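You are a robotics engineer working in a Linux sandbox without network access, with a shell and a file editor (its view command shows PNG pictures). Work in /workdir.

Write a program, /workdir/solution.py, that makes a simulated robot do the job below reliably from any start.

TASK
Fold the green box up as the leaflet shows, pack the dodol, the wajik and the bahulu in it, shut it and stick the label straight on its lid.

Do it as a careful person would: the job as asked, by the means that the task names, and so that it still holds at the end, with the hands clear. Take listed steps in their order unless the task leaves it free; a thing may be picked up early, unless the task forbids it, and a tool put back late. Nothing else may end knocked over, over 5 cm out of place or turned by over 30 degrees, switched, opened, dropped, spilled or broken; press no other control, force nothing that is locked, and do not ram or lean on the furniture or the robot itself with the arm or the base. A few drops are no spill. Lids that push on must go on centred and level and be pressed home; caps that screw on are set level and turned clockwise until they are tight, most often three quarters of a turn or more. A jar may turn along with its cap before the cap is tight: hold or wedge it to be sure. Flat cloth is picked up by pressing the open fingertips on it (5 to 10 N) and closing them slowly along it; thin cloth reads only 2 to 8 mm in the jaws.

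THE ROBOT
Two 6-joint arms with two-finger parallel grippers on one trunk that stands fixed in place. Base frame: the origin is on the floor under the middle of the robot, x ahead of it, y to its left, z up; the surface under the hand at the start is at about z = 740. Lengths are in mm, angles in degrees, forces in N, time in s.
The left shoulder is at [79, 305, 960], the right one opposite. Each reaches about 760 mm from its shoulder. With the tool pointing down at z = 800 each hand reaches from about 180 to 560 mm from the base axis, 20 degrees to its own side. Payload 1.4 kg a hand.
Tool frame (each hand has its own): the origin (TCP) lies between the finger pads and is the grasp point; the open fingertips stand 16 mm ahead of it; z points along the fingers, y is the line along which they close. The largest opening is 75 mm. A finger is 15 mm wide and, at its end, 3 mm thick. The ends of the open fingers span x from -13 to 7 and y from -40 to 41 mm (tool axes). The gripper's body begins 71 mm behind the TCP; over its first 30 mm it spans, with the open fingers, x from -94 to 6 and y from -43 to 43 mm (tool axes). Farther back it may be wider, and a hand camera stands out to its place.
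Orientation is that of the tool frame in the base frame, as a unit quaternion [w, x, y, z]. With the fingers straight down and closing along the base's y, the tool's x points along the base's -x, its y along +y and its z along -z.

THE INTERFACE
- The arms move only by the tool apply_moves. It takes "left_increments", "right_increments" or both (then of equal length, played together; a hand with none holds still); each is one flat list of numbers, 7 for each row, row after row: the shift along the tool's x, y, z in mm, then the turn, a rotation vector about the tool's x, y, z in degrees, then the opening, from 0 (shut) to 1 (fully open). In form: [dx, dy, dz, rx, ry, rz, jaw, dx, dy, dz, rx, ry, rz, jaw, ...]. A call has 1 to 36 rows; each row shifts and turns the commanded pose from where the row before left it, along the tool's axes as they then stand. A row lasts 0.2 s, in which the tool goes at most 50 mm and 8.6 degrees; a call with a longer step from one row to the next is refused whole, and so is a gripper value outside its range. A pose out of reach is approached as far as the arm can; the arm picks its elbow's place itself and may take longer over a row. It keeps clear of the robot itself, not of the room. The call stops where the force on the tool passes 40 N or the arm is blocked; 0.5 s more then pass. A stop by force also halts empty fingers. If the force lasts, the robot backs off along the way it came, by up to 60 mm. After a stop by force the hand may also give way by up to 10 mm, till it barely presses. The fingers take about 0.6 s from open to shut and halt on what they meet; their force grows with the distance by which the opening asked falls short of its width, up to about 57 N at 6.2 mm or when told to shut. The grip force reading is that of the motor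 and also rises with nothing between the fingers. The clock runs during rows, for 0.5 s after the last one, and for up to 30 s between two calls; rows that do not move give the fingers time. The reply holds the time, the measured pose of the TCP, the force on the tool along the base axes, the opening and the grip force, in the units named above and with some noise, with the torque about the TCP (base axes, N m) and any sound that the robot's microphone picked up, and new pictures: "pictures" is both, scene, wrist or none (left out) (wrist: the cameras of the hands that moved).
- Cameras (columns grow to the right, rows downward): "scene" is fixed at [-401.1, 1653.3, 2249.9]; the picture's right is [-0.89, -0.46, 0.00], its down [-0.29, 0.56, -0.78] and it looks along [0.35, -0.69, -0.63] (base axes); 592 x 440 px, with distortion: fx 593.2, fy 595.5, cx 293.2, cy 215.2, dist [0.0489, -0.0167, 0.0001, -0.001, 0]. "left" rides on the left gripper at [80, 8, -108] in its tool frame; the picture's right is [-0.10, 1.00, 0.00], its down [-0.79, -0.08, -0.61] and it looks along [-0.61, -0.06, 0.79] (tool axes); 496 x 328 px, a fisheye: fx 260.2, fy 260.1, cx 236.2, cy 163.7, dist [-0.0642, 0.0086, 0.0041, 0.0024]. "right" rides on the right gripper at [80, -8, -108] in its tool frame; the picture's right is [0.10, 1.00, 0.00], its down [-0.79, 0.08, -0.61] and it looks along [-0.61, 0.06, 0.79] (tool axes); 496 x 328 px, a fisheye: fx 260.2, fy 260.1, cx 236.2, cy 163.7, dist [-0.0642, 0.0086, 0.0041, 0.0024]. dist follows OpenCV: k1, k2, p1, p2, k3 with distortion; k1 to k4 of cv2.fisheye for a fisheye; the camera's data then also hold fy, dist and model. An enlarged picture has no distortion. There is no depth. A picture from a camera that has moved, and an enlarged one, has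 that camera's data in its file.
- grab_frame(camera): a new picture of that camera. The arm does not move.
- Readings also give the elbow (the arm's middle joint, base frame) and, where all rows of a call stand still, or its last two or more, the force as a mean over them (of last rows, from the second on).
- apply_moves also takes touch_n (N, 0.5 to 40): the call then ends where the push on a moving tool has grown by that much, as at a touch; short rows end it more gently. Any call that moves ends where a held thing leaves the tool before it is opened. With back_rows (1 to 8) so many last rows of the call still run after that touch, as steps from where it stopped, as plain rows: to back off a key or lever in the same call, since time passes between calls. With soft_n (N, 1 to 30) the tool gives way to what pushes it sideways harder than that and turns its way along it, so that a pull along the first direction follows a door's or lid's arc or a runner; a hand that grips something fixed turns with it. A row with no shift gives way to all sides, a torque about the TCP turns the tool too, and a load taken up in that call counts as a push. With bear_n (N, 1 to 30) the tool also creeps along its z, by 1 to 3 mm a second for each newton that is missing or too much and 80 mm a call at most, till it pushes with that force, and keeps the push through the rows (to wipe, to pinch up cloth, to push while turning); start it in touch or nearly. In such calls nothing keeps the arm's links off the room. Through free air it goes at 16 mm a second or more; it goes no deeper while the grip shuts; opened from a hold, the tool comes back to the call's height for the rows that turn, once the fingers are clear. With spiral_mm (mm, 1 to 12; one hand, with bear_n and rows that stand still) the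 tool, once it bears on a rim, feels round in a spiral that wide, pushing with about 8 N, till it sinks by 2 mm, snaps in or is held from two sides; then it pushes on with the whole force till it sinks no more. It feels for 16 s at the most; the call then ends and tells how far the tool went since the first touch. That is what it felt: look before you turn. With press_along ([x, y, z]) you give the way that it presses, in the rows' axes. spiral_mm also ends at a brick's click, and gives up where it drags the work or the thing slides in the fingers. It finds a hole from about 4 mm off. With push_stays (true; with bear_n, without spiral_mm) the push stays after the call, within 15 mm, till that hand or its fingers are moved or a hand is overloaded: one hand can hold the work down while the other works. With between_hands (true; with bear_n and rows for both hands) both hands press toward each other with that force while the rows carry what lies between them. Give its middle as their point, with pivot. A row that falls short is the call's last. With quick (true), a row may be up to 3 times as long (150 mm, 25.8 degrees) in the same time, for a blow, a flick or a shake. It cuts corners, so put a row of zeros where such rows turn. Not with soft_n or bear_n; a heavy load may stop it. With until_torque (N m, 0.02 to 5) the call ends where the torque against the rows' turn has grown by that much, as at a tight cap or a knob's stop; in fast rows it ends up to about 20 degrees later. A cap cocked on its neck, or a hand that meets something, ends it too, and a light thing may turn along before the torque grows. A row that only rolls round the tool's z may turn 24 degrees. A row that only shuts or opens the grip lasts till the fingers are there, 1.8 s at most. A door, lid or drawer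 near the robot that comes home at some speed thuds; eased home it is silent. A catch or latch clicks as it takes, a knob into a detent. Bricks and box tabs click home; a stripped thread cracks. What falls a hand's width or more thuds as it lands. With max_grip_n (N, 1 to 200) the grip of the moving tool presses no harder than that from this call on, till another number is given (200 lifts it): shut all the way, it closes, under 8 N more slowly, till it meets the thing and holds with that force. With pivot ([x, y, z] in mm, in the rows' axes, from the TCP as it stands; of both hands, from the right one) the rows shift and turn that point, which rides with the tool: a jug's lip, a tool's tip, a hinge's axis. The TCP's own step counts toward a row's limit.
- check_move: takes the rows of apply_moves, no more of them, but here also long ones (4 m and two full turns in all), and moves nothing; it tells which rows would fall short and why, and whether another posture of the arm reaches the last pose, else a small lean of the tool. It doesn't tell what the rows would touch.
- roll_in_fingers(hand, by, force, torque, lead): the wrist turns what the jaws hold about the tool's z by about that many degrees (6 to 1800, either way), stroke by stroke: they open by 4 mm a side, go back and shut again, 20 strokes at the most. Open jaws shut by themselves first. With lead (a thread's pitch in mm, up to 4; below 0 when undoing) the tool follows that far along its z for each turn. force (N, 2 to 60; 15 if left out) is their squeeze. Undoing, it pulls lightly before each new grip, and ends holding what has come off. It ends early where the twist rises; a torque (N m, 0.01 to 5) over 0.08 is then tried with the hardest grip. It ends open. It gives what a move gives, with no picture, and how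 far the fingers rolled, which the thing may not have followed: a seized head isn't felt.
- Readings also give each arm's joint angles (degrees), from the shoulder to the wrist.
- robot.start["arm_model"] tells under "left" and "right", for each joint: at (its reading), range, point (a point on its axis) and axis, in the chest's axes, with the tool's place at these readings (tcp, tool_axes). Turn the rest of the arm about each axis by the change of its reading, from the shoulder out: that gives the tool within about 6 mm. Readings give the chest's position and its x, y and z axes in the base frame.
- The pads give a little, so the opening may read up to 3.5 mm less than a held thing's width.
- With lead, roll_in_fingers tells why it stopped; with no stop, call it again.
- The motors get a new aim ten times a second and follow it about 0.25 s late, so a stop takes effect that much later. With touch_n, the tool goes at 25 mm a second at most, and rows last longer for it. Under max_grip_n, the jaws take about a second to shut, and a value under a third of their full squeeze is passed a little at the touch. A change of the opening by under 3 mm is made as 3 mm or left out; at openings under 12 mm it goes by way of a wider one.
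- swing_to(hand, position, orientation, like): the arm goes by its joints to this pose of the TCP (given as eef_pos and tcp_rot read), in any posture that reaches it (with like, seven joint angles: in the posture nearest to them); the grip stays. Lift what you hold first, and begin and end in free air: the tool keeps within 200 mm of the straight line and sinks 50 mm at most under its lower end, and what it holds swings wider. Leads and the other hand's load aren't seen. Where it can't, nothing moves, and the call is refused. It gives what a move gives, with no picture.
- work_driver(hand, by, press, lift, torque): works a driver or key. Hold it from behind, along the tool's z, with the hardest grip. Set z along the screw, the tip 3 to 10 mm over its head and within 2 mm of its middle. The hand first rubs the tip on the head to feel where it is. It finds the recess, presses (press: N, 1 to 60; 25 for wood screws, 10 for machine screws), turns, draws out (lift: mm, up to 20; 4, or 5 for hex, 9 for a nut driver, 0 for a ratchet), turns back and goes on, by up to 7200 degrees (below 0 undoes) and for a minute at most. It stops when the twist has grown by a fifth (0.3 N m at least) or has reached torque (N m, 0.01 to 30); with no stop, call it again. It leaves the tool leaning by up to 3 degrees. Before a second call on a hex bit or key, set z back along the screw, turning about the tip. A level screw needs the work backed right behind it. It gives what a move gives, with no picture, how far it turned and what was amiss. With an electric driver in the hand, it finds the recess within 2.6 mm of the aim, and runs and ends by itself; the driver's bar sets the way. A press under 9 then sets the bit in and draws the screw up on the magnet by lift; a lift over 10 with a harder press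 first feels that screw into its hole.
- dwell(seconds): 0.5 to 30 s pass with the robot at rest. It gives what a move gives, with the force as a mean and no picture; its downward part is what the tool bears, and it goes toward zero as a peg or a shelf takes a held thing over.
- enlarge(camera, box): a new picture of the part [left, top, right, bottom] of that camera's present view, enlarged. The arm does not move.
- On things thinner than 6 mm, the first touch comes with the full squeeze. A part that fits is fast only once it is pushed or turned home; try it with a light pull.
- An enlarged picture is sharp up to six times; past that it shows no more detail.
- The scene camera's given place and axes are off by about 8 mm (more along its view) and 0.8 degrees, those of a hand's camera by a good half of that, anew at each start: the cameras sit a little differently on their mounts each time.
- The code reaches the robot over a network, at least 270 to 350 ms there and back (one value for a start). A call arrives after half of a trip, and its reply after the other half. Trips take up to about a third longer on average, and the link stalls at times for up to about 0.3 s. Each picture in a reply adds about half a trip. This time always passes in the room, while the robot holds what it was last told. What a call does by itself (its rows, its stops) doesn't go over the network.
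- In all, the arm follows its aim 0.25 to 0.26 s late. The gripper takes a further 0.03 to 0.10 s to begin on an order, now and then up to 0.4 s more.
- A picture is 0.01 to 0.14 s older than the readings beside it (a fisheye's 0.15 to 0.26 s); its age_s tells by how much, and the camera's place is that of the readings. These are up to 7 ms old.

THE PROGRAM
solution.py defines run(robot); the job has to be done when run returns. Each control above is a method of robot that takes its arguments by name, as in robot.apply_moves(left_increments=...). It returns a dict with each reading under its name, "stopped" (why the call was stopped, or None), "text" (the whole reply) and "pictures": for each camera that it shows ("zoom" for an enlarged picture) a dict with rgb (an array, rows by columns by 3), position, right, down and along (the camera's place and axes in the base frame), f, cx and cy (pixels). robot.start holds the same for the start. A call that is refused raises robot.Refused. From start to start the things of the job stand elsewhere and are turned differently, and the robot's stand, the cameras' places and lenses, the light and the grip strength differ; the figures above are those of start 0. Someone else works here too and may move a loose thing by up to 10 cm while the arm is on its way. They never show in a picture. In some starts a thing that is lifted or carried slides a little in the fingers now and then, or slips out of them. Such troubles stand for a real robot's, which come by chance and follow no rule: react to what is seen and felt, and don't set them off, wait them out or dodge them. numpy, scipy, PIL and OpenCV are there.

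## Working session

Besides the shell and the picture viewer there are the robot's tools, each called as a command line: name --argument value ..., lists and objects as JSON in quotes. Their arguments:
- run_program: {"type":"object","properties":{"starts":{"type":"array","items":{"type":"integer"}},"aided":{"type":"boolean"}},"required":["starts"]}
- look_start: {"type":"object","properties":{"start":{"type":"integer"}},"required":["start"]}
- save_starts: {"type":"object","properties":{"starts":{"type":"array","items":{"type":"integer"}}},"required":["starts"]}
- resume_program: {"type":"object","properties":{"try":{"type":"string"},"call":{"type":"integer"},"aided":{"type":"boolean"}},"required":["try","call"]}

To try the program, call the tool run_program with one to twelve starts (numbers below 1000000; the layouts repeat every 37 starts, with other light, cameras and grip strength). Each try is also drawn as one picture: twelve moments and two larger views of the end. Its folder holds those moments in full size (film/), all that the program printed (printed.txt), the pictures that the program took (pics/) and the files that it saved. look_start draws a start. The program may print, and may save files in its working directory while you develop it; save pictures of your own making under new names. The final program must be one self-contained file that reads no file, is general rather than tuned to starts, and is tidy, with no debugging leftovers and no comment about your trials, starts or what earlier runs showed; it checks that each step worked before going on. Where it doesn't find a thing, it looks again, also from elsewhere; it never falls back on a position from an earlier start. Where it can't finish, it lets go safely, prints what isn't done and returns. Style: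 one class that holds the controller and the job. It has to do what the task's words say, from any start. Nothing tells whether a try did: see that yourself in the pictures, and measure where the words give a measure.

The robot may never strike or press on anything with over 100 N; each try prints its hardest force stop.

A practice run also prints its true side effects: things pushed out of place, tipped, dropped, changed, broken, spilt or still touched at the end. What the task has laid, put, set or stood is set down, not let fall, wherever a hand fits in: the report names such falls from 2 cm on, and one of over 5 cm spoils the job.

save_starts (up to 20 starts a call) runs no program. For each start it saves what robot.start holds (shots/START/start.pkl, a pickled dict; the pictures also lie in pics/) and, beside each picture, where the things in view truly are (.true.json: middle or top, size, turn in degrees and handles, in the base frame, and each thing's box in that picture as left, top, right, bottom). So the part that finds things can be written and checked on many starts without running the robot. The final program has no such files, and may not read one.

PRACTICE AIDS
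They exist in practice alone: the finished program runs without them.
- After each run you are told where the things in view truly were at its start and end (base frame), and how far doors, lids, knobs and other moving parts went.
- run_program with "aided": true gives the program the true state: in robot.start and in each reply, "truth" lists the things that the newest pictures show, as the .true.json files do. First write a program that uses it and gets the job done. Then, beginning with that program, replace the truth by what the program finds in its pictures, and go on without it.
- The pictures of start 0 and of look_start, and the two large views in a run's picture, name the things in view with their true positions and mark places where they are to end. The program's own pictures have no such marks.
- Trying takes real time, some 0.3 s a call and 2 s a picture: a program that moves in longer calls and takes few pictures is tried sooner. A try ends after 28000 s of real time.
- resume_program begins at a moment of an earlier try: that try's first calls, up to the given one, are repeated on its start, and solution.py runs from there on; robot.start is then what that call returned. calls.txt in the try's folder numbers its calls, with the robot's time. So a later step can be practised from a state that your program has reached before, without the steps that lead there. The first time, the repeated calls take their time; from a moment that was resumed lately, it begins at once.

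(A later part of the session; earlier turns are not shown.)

View /workdir/v/f.png

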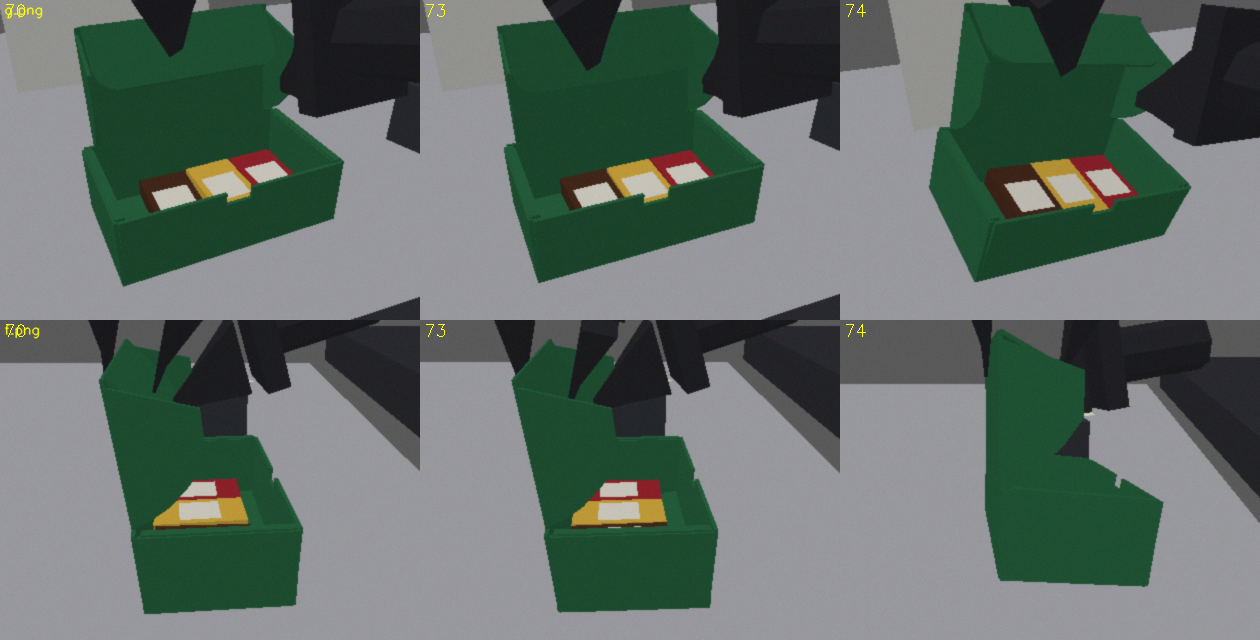

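```bash
cd /workdir; cat > /tmp/e3.py <<'E'
from ed import edit
edit('50_pack.py',
 ('''panel, rest, lid, radius = self.panels[name], self.angles[name], self.folded()["lid"], 44''', '''panel, rest, lid = self.panels[name], self.angles[name], self.folded()["lid"]'''),
 ("def at(a, share=1.0, clear=0, back=0, **more):", "def at(a, share=1.0, clear=0, back=0, radius=44, **more):"),
 ("leave=[at(118, 0.5, rows=2), at(after, 0), at(after - 6, 0, 8), at(after - 6, 0, 8, 60)])",
  "leave=[at(136, 0.7, radius=34, rows=3), at(112, 0.3, radius=36, rows=3), at(after, 0, radius=38, rows=2),\n                   at(after - 6, 0, 8, radius=38), at(after - 6, 0, 8, 60)])"))
E
PYTHONPATH=. python3 /tmp/e3.py; ./mk.sh x2; cd sim; (TAG=a timeout 550 python3 s1.py "dict(pre3,inner=20)" "(380,0,-140)" fold_tray 12 > ../v/a.txt 2>&1 & TAG=b MU=0.6 timeout 550 python3 s1.py "dict(pre5,inner=20)" "(420,30,-85)" fold_tray 14 > ../v/b.txt 2>&1; wait); grep -h '^[ab] ' ../v/a.txt ../v/b.txt; bash lg.sh a 60 | head -20 | cut -c1-230
```

```text
a 49 {}
a 59 {'back': (47, 44), 'lid': (4, 7), 'tuck': (-1, -7)}
a 70 {'back': (88, 83), 'lid': (8, 12), 'tuck': (-5, -6), 'lbe': (-6, -4), 'rbe': (0, -4)}
a 82 {'back': (85, 84), 'lid': (8, 12), 'tuck': (-5, -6), 'lbe': (74, 73), 'rbe': (-5, -4)}
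a 92 {'back': (84, 84), 'lid': (10, 12), 'tuck': (-5, -6), 'lfe': (74, 74), 'lbe': (73, 73), 'rbe': (-5, -4)}
a 99 {'back': (84, 84), 'lid': (11, 12), 'tuck': (-5, -6), 'lfe': (39, 38), 'lbe': (73, 73), 'rbe': (-5, -4)}
a 110 {'back': (83, 84), 'lid': (12, 12), 'tuck': (-6, -6), 'lfe': (73, 73), 'lbe': (70, 73), 'rbe': (-5, -4)}
a 120 {'back': (83, 84), 'lid': (12, 12), 'tuck': (-5, -6), 'lfe': (73, 73), 'lbe': (70, 73), 'rbe': (68, 64)}
a 130 {'back': (83, 84), 'lid': (12, 12), 'tuck': (-5, -6), 'lfe': (73, 73), 'lbe': (70, 73), 'rfe': (71, 69), 'rbe': (68, 64)}
a 138 {'back': (83, 84), 'lid': (12, 12), 'tuck': (-5, -6), 'lfe': (74, 73), 'lbe': (71, 73), 'li': (54, 55), 'rfe': (70, 69), 'rbe': (67, 64)}
a 151 {'back': (83, 83), 'lid': (11, 12), 'tuck': (-5, -6), 'lfe': (74, 78), 'lbe': (72, 79), 'lo': (46, 46), 'li': (54, 55), 'rfe': (70, 69), 'rbe': (66, 64)}
a 168 {'back': (82, 82), 'lid': (12, 12), 'tuck': (-5, -6), 'lfe': (74, 79), 'lbe': (72, 79), 'lo': (49, 48), 'lt': (13, 19), 'li': (83, 79), 'rfe': (70, 69), 'rbe': (60, 64)}
b 53 {'lbe': (78, 74)}
b 62 {'lfe': (75, 74), 'lbe': (75, 74)}
b 73 {'lfe': (75, 74), 'lbe': (73, 74), 'rbe': (68, 72)}
b 82 {'lfe': (75, 74), 'lbe': (73, 74), 'rfe': (72, 72), 'rbe': (67, 72)}
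b 90 {'lfe': (75, 74), 'lbe': (74, 74), 'li': (54, 54), 'rfe': (73, 72), 'rbe': (68, 72)}
b 103 {'lfe': (75, 78), 'lbe': (74, 79), 'lo': (47, 46), 'li': (54, 55), 'rfe': (73, 72), 'rbe': (68, 72)}
b 116 {'lfe': (75, 79), 'lbe': (74, 80), 'lo': (46, 49), 'lt': (12, 19), 'li': (88, 79), 'rfe': (73, 72), 'rbe': (68, 72)}
b 127 {'lfe': (75, 80), 'lbe': (75, 80), 'lo': (51, 50), 'lt': (11, 11), 'li': (78, 79), 'rfe': (73, 72), 'rbe': (69, 72)}
b 140 {'lfe': (75, 80), 'lbe': (75, 80), 'lo': (49, 51), 'lt': (11, 6), 'li': (78, 79), 'rfe': (72, 72), 'rbe': (68, 72)}
b 151 {'back': (81, 82), 'lfe': (75, 82), 'lbe': (75, 81), 'lo': (55, 57), 'lt': (12, 5), 'li': (82, 86), 'rfe': (72, 72), 'rbe': (68, 72)}
b 168 {'lfe': (75, 80), 'lbe': (76, 81), 'lo': (53, 52), 'lt': (12, 17), 'li': (83, 79), 'rfe': (73, 72), 'rbe': (68, 72)}
b 180 {'lfe': (75, 82), 'lbe': (76, 81), 'lo': (52, 52), 'lt': (12, 10), 'li': (77, 79), 'rfe': (73, 72), 'rbe': (68, 72)}
b 191 {'lfe': (75, 82), 'lbe': (76, 81), 'lo': (52, 52), 'lt': (11, 6), 'li': (74, 79), 'rfe': (73, 72), 'rbe': (69, 72)}
b 204 {'lfe': (76, 82), 'lbe': (76, 81), 'lo': (52, 52), 'li': (71, 79), 'rfe': (73, 72), 'rbe': (69, 72)}
=== slide by front by left t=95.6 cost -33 along [  0.   0. -10.] box [ 378.     2.7 -139.8] to [ 313.    57.8 -131.8]
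[46] pinch t=106.5 | l tip[-72.2 -53.7  34.3] err[-0.2  0.  -0.4] F[ 1.  -9.1  5.4] w2.8 B375,-10,741,-140,0 liw=19.2 riw=19.2 tf=21.3
[48] leave t=111.6 | l tip[-72.  -54.4  89.3] err[-0.  -0.3  0. ] F[-1.1 -0.1 -5.4] w34.0 B315,42,741,-131,0 fw=81.8 liw=19.2 riw=19.2 tf=21.3
=== lift the lid by right t=111.7 cost -52 along [-6.4 -3.4 -6.9] box [ 320.    52.7 -131.8] 
[55] pinch t=133.4 | r tip[-54.5 240.5  40.8] err[4.3 0.2 2.4] F[-5.4  8.2  0.1] w2.7 | l tip[-125.6  -12.2    6.7] err[-0.   1.8  6.6] F[-0.5 -0.7 20.8] w45.0 B316,42,742,-131,0 fw=81.8 liw=19.2 lwt=0.7 rbe=-0
[56] over t=140.8 | r tip[-55.9 -41.6 191.5] err[-1.1 -2.6  2.4] F[ 7.7  4.3 -1.4] w2.7 | l tip[-125.6  -12.3    6.7] err[0.1 1.7 6.6] F[-1.4 -0.8 20.6] w45.0 B313,45,742,-131,0 bw=102.3 fw=81.8 liw=19.2 lwt=0.
[57] leave t=145.7 | r tip[-55.3 125.8 254.4] err[-0.4 -0.3  0.4] F[ 0.8 -1.7 -3.5] w34.0 | l tip[-125.4  -12.1    6.7] err[0.2 1.9 6.6] F[-1.8  0.2 20.6] w45.0 B314,46,741,-131,0 bw=47.5 fw=81.8 liw=19.2 lwt=0
=== push back by right t=147.8 cost -53 along [-4.4 -4.4 -7.9] box [ 321.    55.4 -131.3] 
   SIM t=162.2 call 64: right palm touches tuck 0.2
   SIM t=162.6 call 64: right palm touches lid 0.5
[64] over t=164.6 | r tip[ 1.9 21.1 35.1] err[3.  5.1 3.4] F[ 0.9  6.2 10.1] w0 | l tip[-155.7   16.1    4.2] err[-1.3  2.1  2.4] F[-1.8  0.3 19.1] w0 B314,46,741,-131,0 bw=137.8 fw=81.8 lbe=-5.5 liw=19.2 lwt=1
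[68] leave t=189.9 | r tip[ -0.2 256.8  94.2] err[-0.2  0.6  0.4] F[ 11.4 -12.3  -1.9] w0 | l tip[-156.7   22.8    4.3] err[-2.3  8.8  2.5] F[-0.8 -0.8 18.4] w0 B315,48,741,-134,0 bw=83.3 fw=81.8 lbe=-4.1 liw=1
=== push left back ear by left t=192.1 cost -50 along [ 5.4  5.4 -6.4] box [ 325.2   54.9 -133.3] 
[75] over t=211.7 | l tip[-76.8  24.4  32.4] err[-2.7  3.6  1.4] F[-9.4  5.2 -3.7] w0 | r tip[ 22.5 -12.5   4.6] err[1.4 1.5 3.1] F[-0.1 -0.1 20.8] w0 B315,48,741,-134,0 bw=85.1 fw=81.8 lbe=126.1 liw=19.2 l=12.
[78] leave t=225.7 | l tip[-159.1  -11.8   73.1] err[-0.  -0.3 -0. ] F[ 2.7 -1.1 -3.9] w0 | r tip[ 22.6 -12.6   4.6] err[1.5 1.4 3.2] F[-1.2 -0.5 21.4] w0 B315,48,741,-134,0 bw=83.5 fw=81.8 lbe=73.0 liw=19.2 l=
=== push left front ear by left t=236.5 cost -59 along [ 0.9  5.3 -8.5] box [ 320.    58.6 -134.6] 
[87] over t=256.0 | l tip[-79.2 -24.9  35.9] err[-1.6 -1.2 -0.4] F[ 3.9 -7.   4. ] w0 | r tip[ 86.8 -10.2   5. ] err[1.5 0.7 3.5] F[ 0.3 -1.1 23.1] w0 B315,48,741,-134,0 bw=83.6 fw=82.3 lbe=73.0 lfe=127.6 liw=1
[89] leave t=269.0 | l tip[-139.3  -58.2   91.3] err[ 0.5 -0.2 -0.4] F[ 1.6  1.3 -4.8] w0 | r tip[ 86.8 -10.3   5.1] err[1.5 0.7 3.6] F[-0.  -0.3 23.1] w0 B315,48,741,-134,0 bw=83.6 fw=82.0 lbe=73.0 lfe=73.6 li
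=== slide by front by left t=272.7 cost -33 along [  0.   0. -10.] box [ 319.7   58.7 -134.4] to [ 378.4   56.3 -102.4]
[96] pinch t=286.1 | l tip[-72.8 -54.1  35.3] err[-0.4 -0.2  0.5] F[ 1.7 -8.3  7. ] w2.9 B315,48,741,-134,0 bw=83.5 lbe=73.0 lfe=1.2 liw=19.2 l=12.4 rbe=-3.9 riw=19.2 tf=-6.4
```

```bash
cd /workdir; grep -v '  look' sim/out/run_start9_b/out.txt | sed -n '/=== raise/,$p' | head -12 | sed -E 's/ (fw|r[fb]e|riw|rwt|tf)=[-0-9.]+//g' | cut -c1-300; cd sim; timeout 100 python3 film.py 9_b "[108,109,110,111,112,113]" "(-330,120,200)" 520
```

```text
=== raise left by left t=239.9 cost -58 along [ 0.   2.6 -9.7] box [423.7  24.6 -85. ] 
[96] pinch t=258.3 | l tip[-170.3  -17.5   32. ] err[-2.4 -2.  -2.6] F[-2.9 -3.6 -0.5] w2.7 | r tip[122.3 -18.5   5. ] err[-3.9 -2.   3.5] F[ 0.3  0.2 21.6] w0 B421,18,741,-84,0 bw=84.1 lbe=73.8 lfe=73.6 liw=78.7 low=4.4 lwt=7.6 l=-0.5
[97] over t=261.8 | l tip[-88.1 -17.2  92.9] err[-4.6  0.5 -3.5] F[-9.8 -7.4  2. ] w2.0 | r tip[122.5 -17.9   5. ] err[-3.7 -1.4  3.6] F[ 1.4  0.2 21.2] w0 B420,18,742,-83,0 bw=83.3 lbe=89.4 lfe=89.4 liw=33.1 low=89.4 lwt=-0.7 l=-0.7
[101] leave t=270.8 | l tip[-119.7  -18.1  139. ] err[ 0.2 -0.1  0.4] F[-1.6 -0.2 -4.2] w34.0 | r tip[123.8 -16.3   5. ] err[-2.3  0.3  3.6] F[ 1.1  0.6 21.4] w0 B422,17,741,-83,0 bw=83.2 lbe=79.5 lfe=78.1 liw=55.1 low=46.3 lwt=1.6 l=-0.7
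=== roll left by left t=273.0 cost -69 along [ 3.9  4.1 -8.3] box [426.5  26.  -83.9] 
[108] over t=286.1 | l tip[-96.7 -13.2  53.1] err[-4.1 -1.1 -2.5] F[-4.2 -4.9  6.5] w66.0 | r tip[126.5 -14.8   5.2] err[ 0.4 -0.8  3.8] F[-0.4  0.8 21. ] w0 B422,17,741,-83,0 bw=81.7 lbe=88.6 lfe=88.4 liw=94.4 low=85.4 lwt=13.7 l=-0.9
[109] down t=289.6 | l tip[-92.6  -9.   38.2] err[ 0.1  3.  17.7] F[-0.1 -4.4 17.5] w14.6 | r tip[126.6 -14.6   5.2] err[ 0.5 -0.6  3.8] F[ 0.3  1.2 21.1] w0 B423,17,741,-84,0 bw=82.3 lbe=89.9 lfe=89.9 liw=130.9 low=90.3 lwt=36.0 l=-0.8
[110] squeeze t=291.4 | l tip[-98.   -6.1  33.9] err[-2.4  5.9 14.9] F[-1.7 -2.4 18.7] w6.6 | r tip[124.9 -14.3   5.3] err[-1.2 -0.3  3.8] F[ 0.4 -0.  20.5] w0 B425,19,741,-84,0 bw=84.0 lbe=90.0 lfe=90.0 liw=139.5 low=90.3 lwt=40.2 l=-0.6
[111] leave t=293.8 | l tip[-95.7 -12.2  94. ] err[-0.2 -0.1  0. ] F[-0.4 -0.5 -4.5] w30.0 | r tip[124.9 -14.3   5.3] err[-1.3 -0.3  3.8] F[-0.2  0.9 20.6] w0 B425,19,741,-84,0 bw=83.1 lbe=80.1 lfe=78.7 liw=78.7 low=48.5 lwt=18.9 l=-0.7
=== roll left by left t=302.0 cost -68 along [ 3.5  5.6 -7.5] box [429.9  28.6 -85. ] 
[121] over t=313.3 | l tip[-97.6   7.3  55.6] err[-5.   2.3 -1. ] F[-2.4  0.2 -4.2] w66.0 | r tip[126.7 -14.8   5.2] err[ 0.6 -0.8  3.7] F[ 0.9  0.4 20.6] w0 B425,19,741,-84,0 bw=81.1 lbe=85.6 lfe=111.1 liw=90.4 low=73.0 lwt=22.2 l=-1.0
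[122] down t=316.8 | l tip[-80.6  16.1  57.7] err[11.6 11.1 36.1] F[-5.6 -9.5 29.6] w40.7 | r tip[126.5 -13.9   5.3] err[0.4 0.1 3.8] F[ 1.6  0.8 20.9] w0 B431,19,741,-86,0 bw=81.5 lbe=89.4 lfe=142.9 liw=115.2 low=88.8 lwt=-2.8 l=-0.9
```

View /workdir/v/f.png

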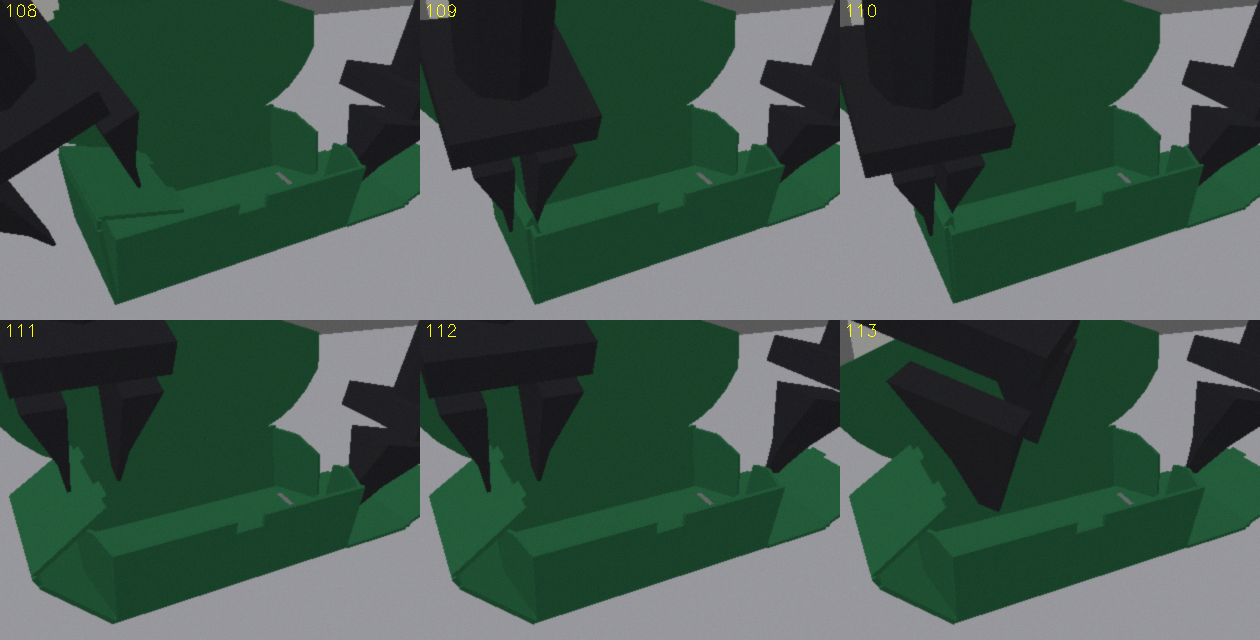

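```bash
cd /workdir; cat > /tmp/e3.py <<'E'
from ed import edit
edit('40_fold.py', ("return [name, self.panels[name].parent, *self.ears(name)]", "return [name, self.panels[name].parent, *(ear for ear in self.ears(name) if self.angles[ear] < 20)]"))
edit('./ex/x2.py', ("LIMIT, STEPS, REPEAT = 1900, 99, 3", "LIMIT, STEPS, REPEAT = 1500, 99, 2"))
E
PYTHONPATH=. python3 /tmp/e3.py; ./mk.sh x2; grep -n "click" -B6 -A3 sim/sim.py | cut -c1-240; ./st.sh 22 3
```

```text
22 robot 151 s; real 49 s; calls 63
=== slide by left inner by left t=137.2 cost -0 along [ 4.2 -2.9 -8.6] box [324.7 -66.3 -89.7] to [265.1 -39.3 -97.7]
[60] pinch t=146.1 | l tip[-183.2   -2.1   39. ] err[2.4 3.4 0. ] F[-0.8  0.  -0.5] w2.7 B336,-53,741,-87,0 liw=59.6 lwt=3.7 riw=21.6
[62] leave t=150.8 | l tip[-210.3   -6.2   87.5] err[-0.3 -0.2 -0.4] F[ 1.4 -1.1 -4.5] w34.0 B269,-27,741,-96,0 liw=29.1 riw=21.6
steps 4 fold
END Over()
[63] end t=150.9 B269,-27,741,-96,0 liw=29.1 riw=21.6
```

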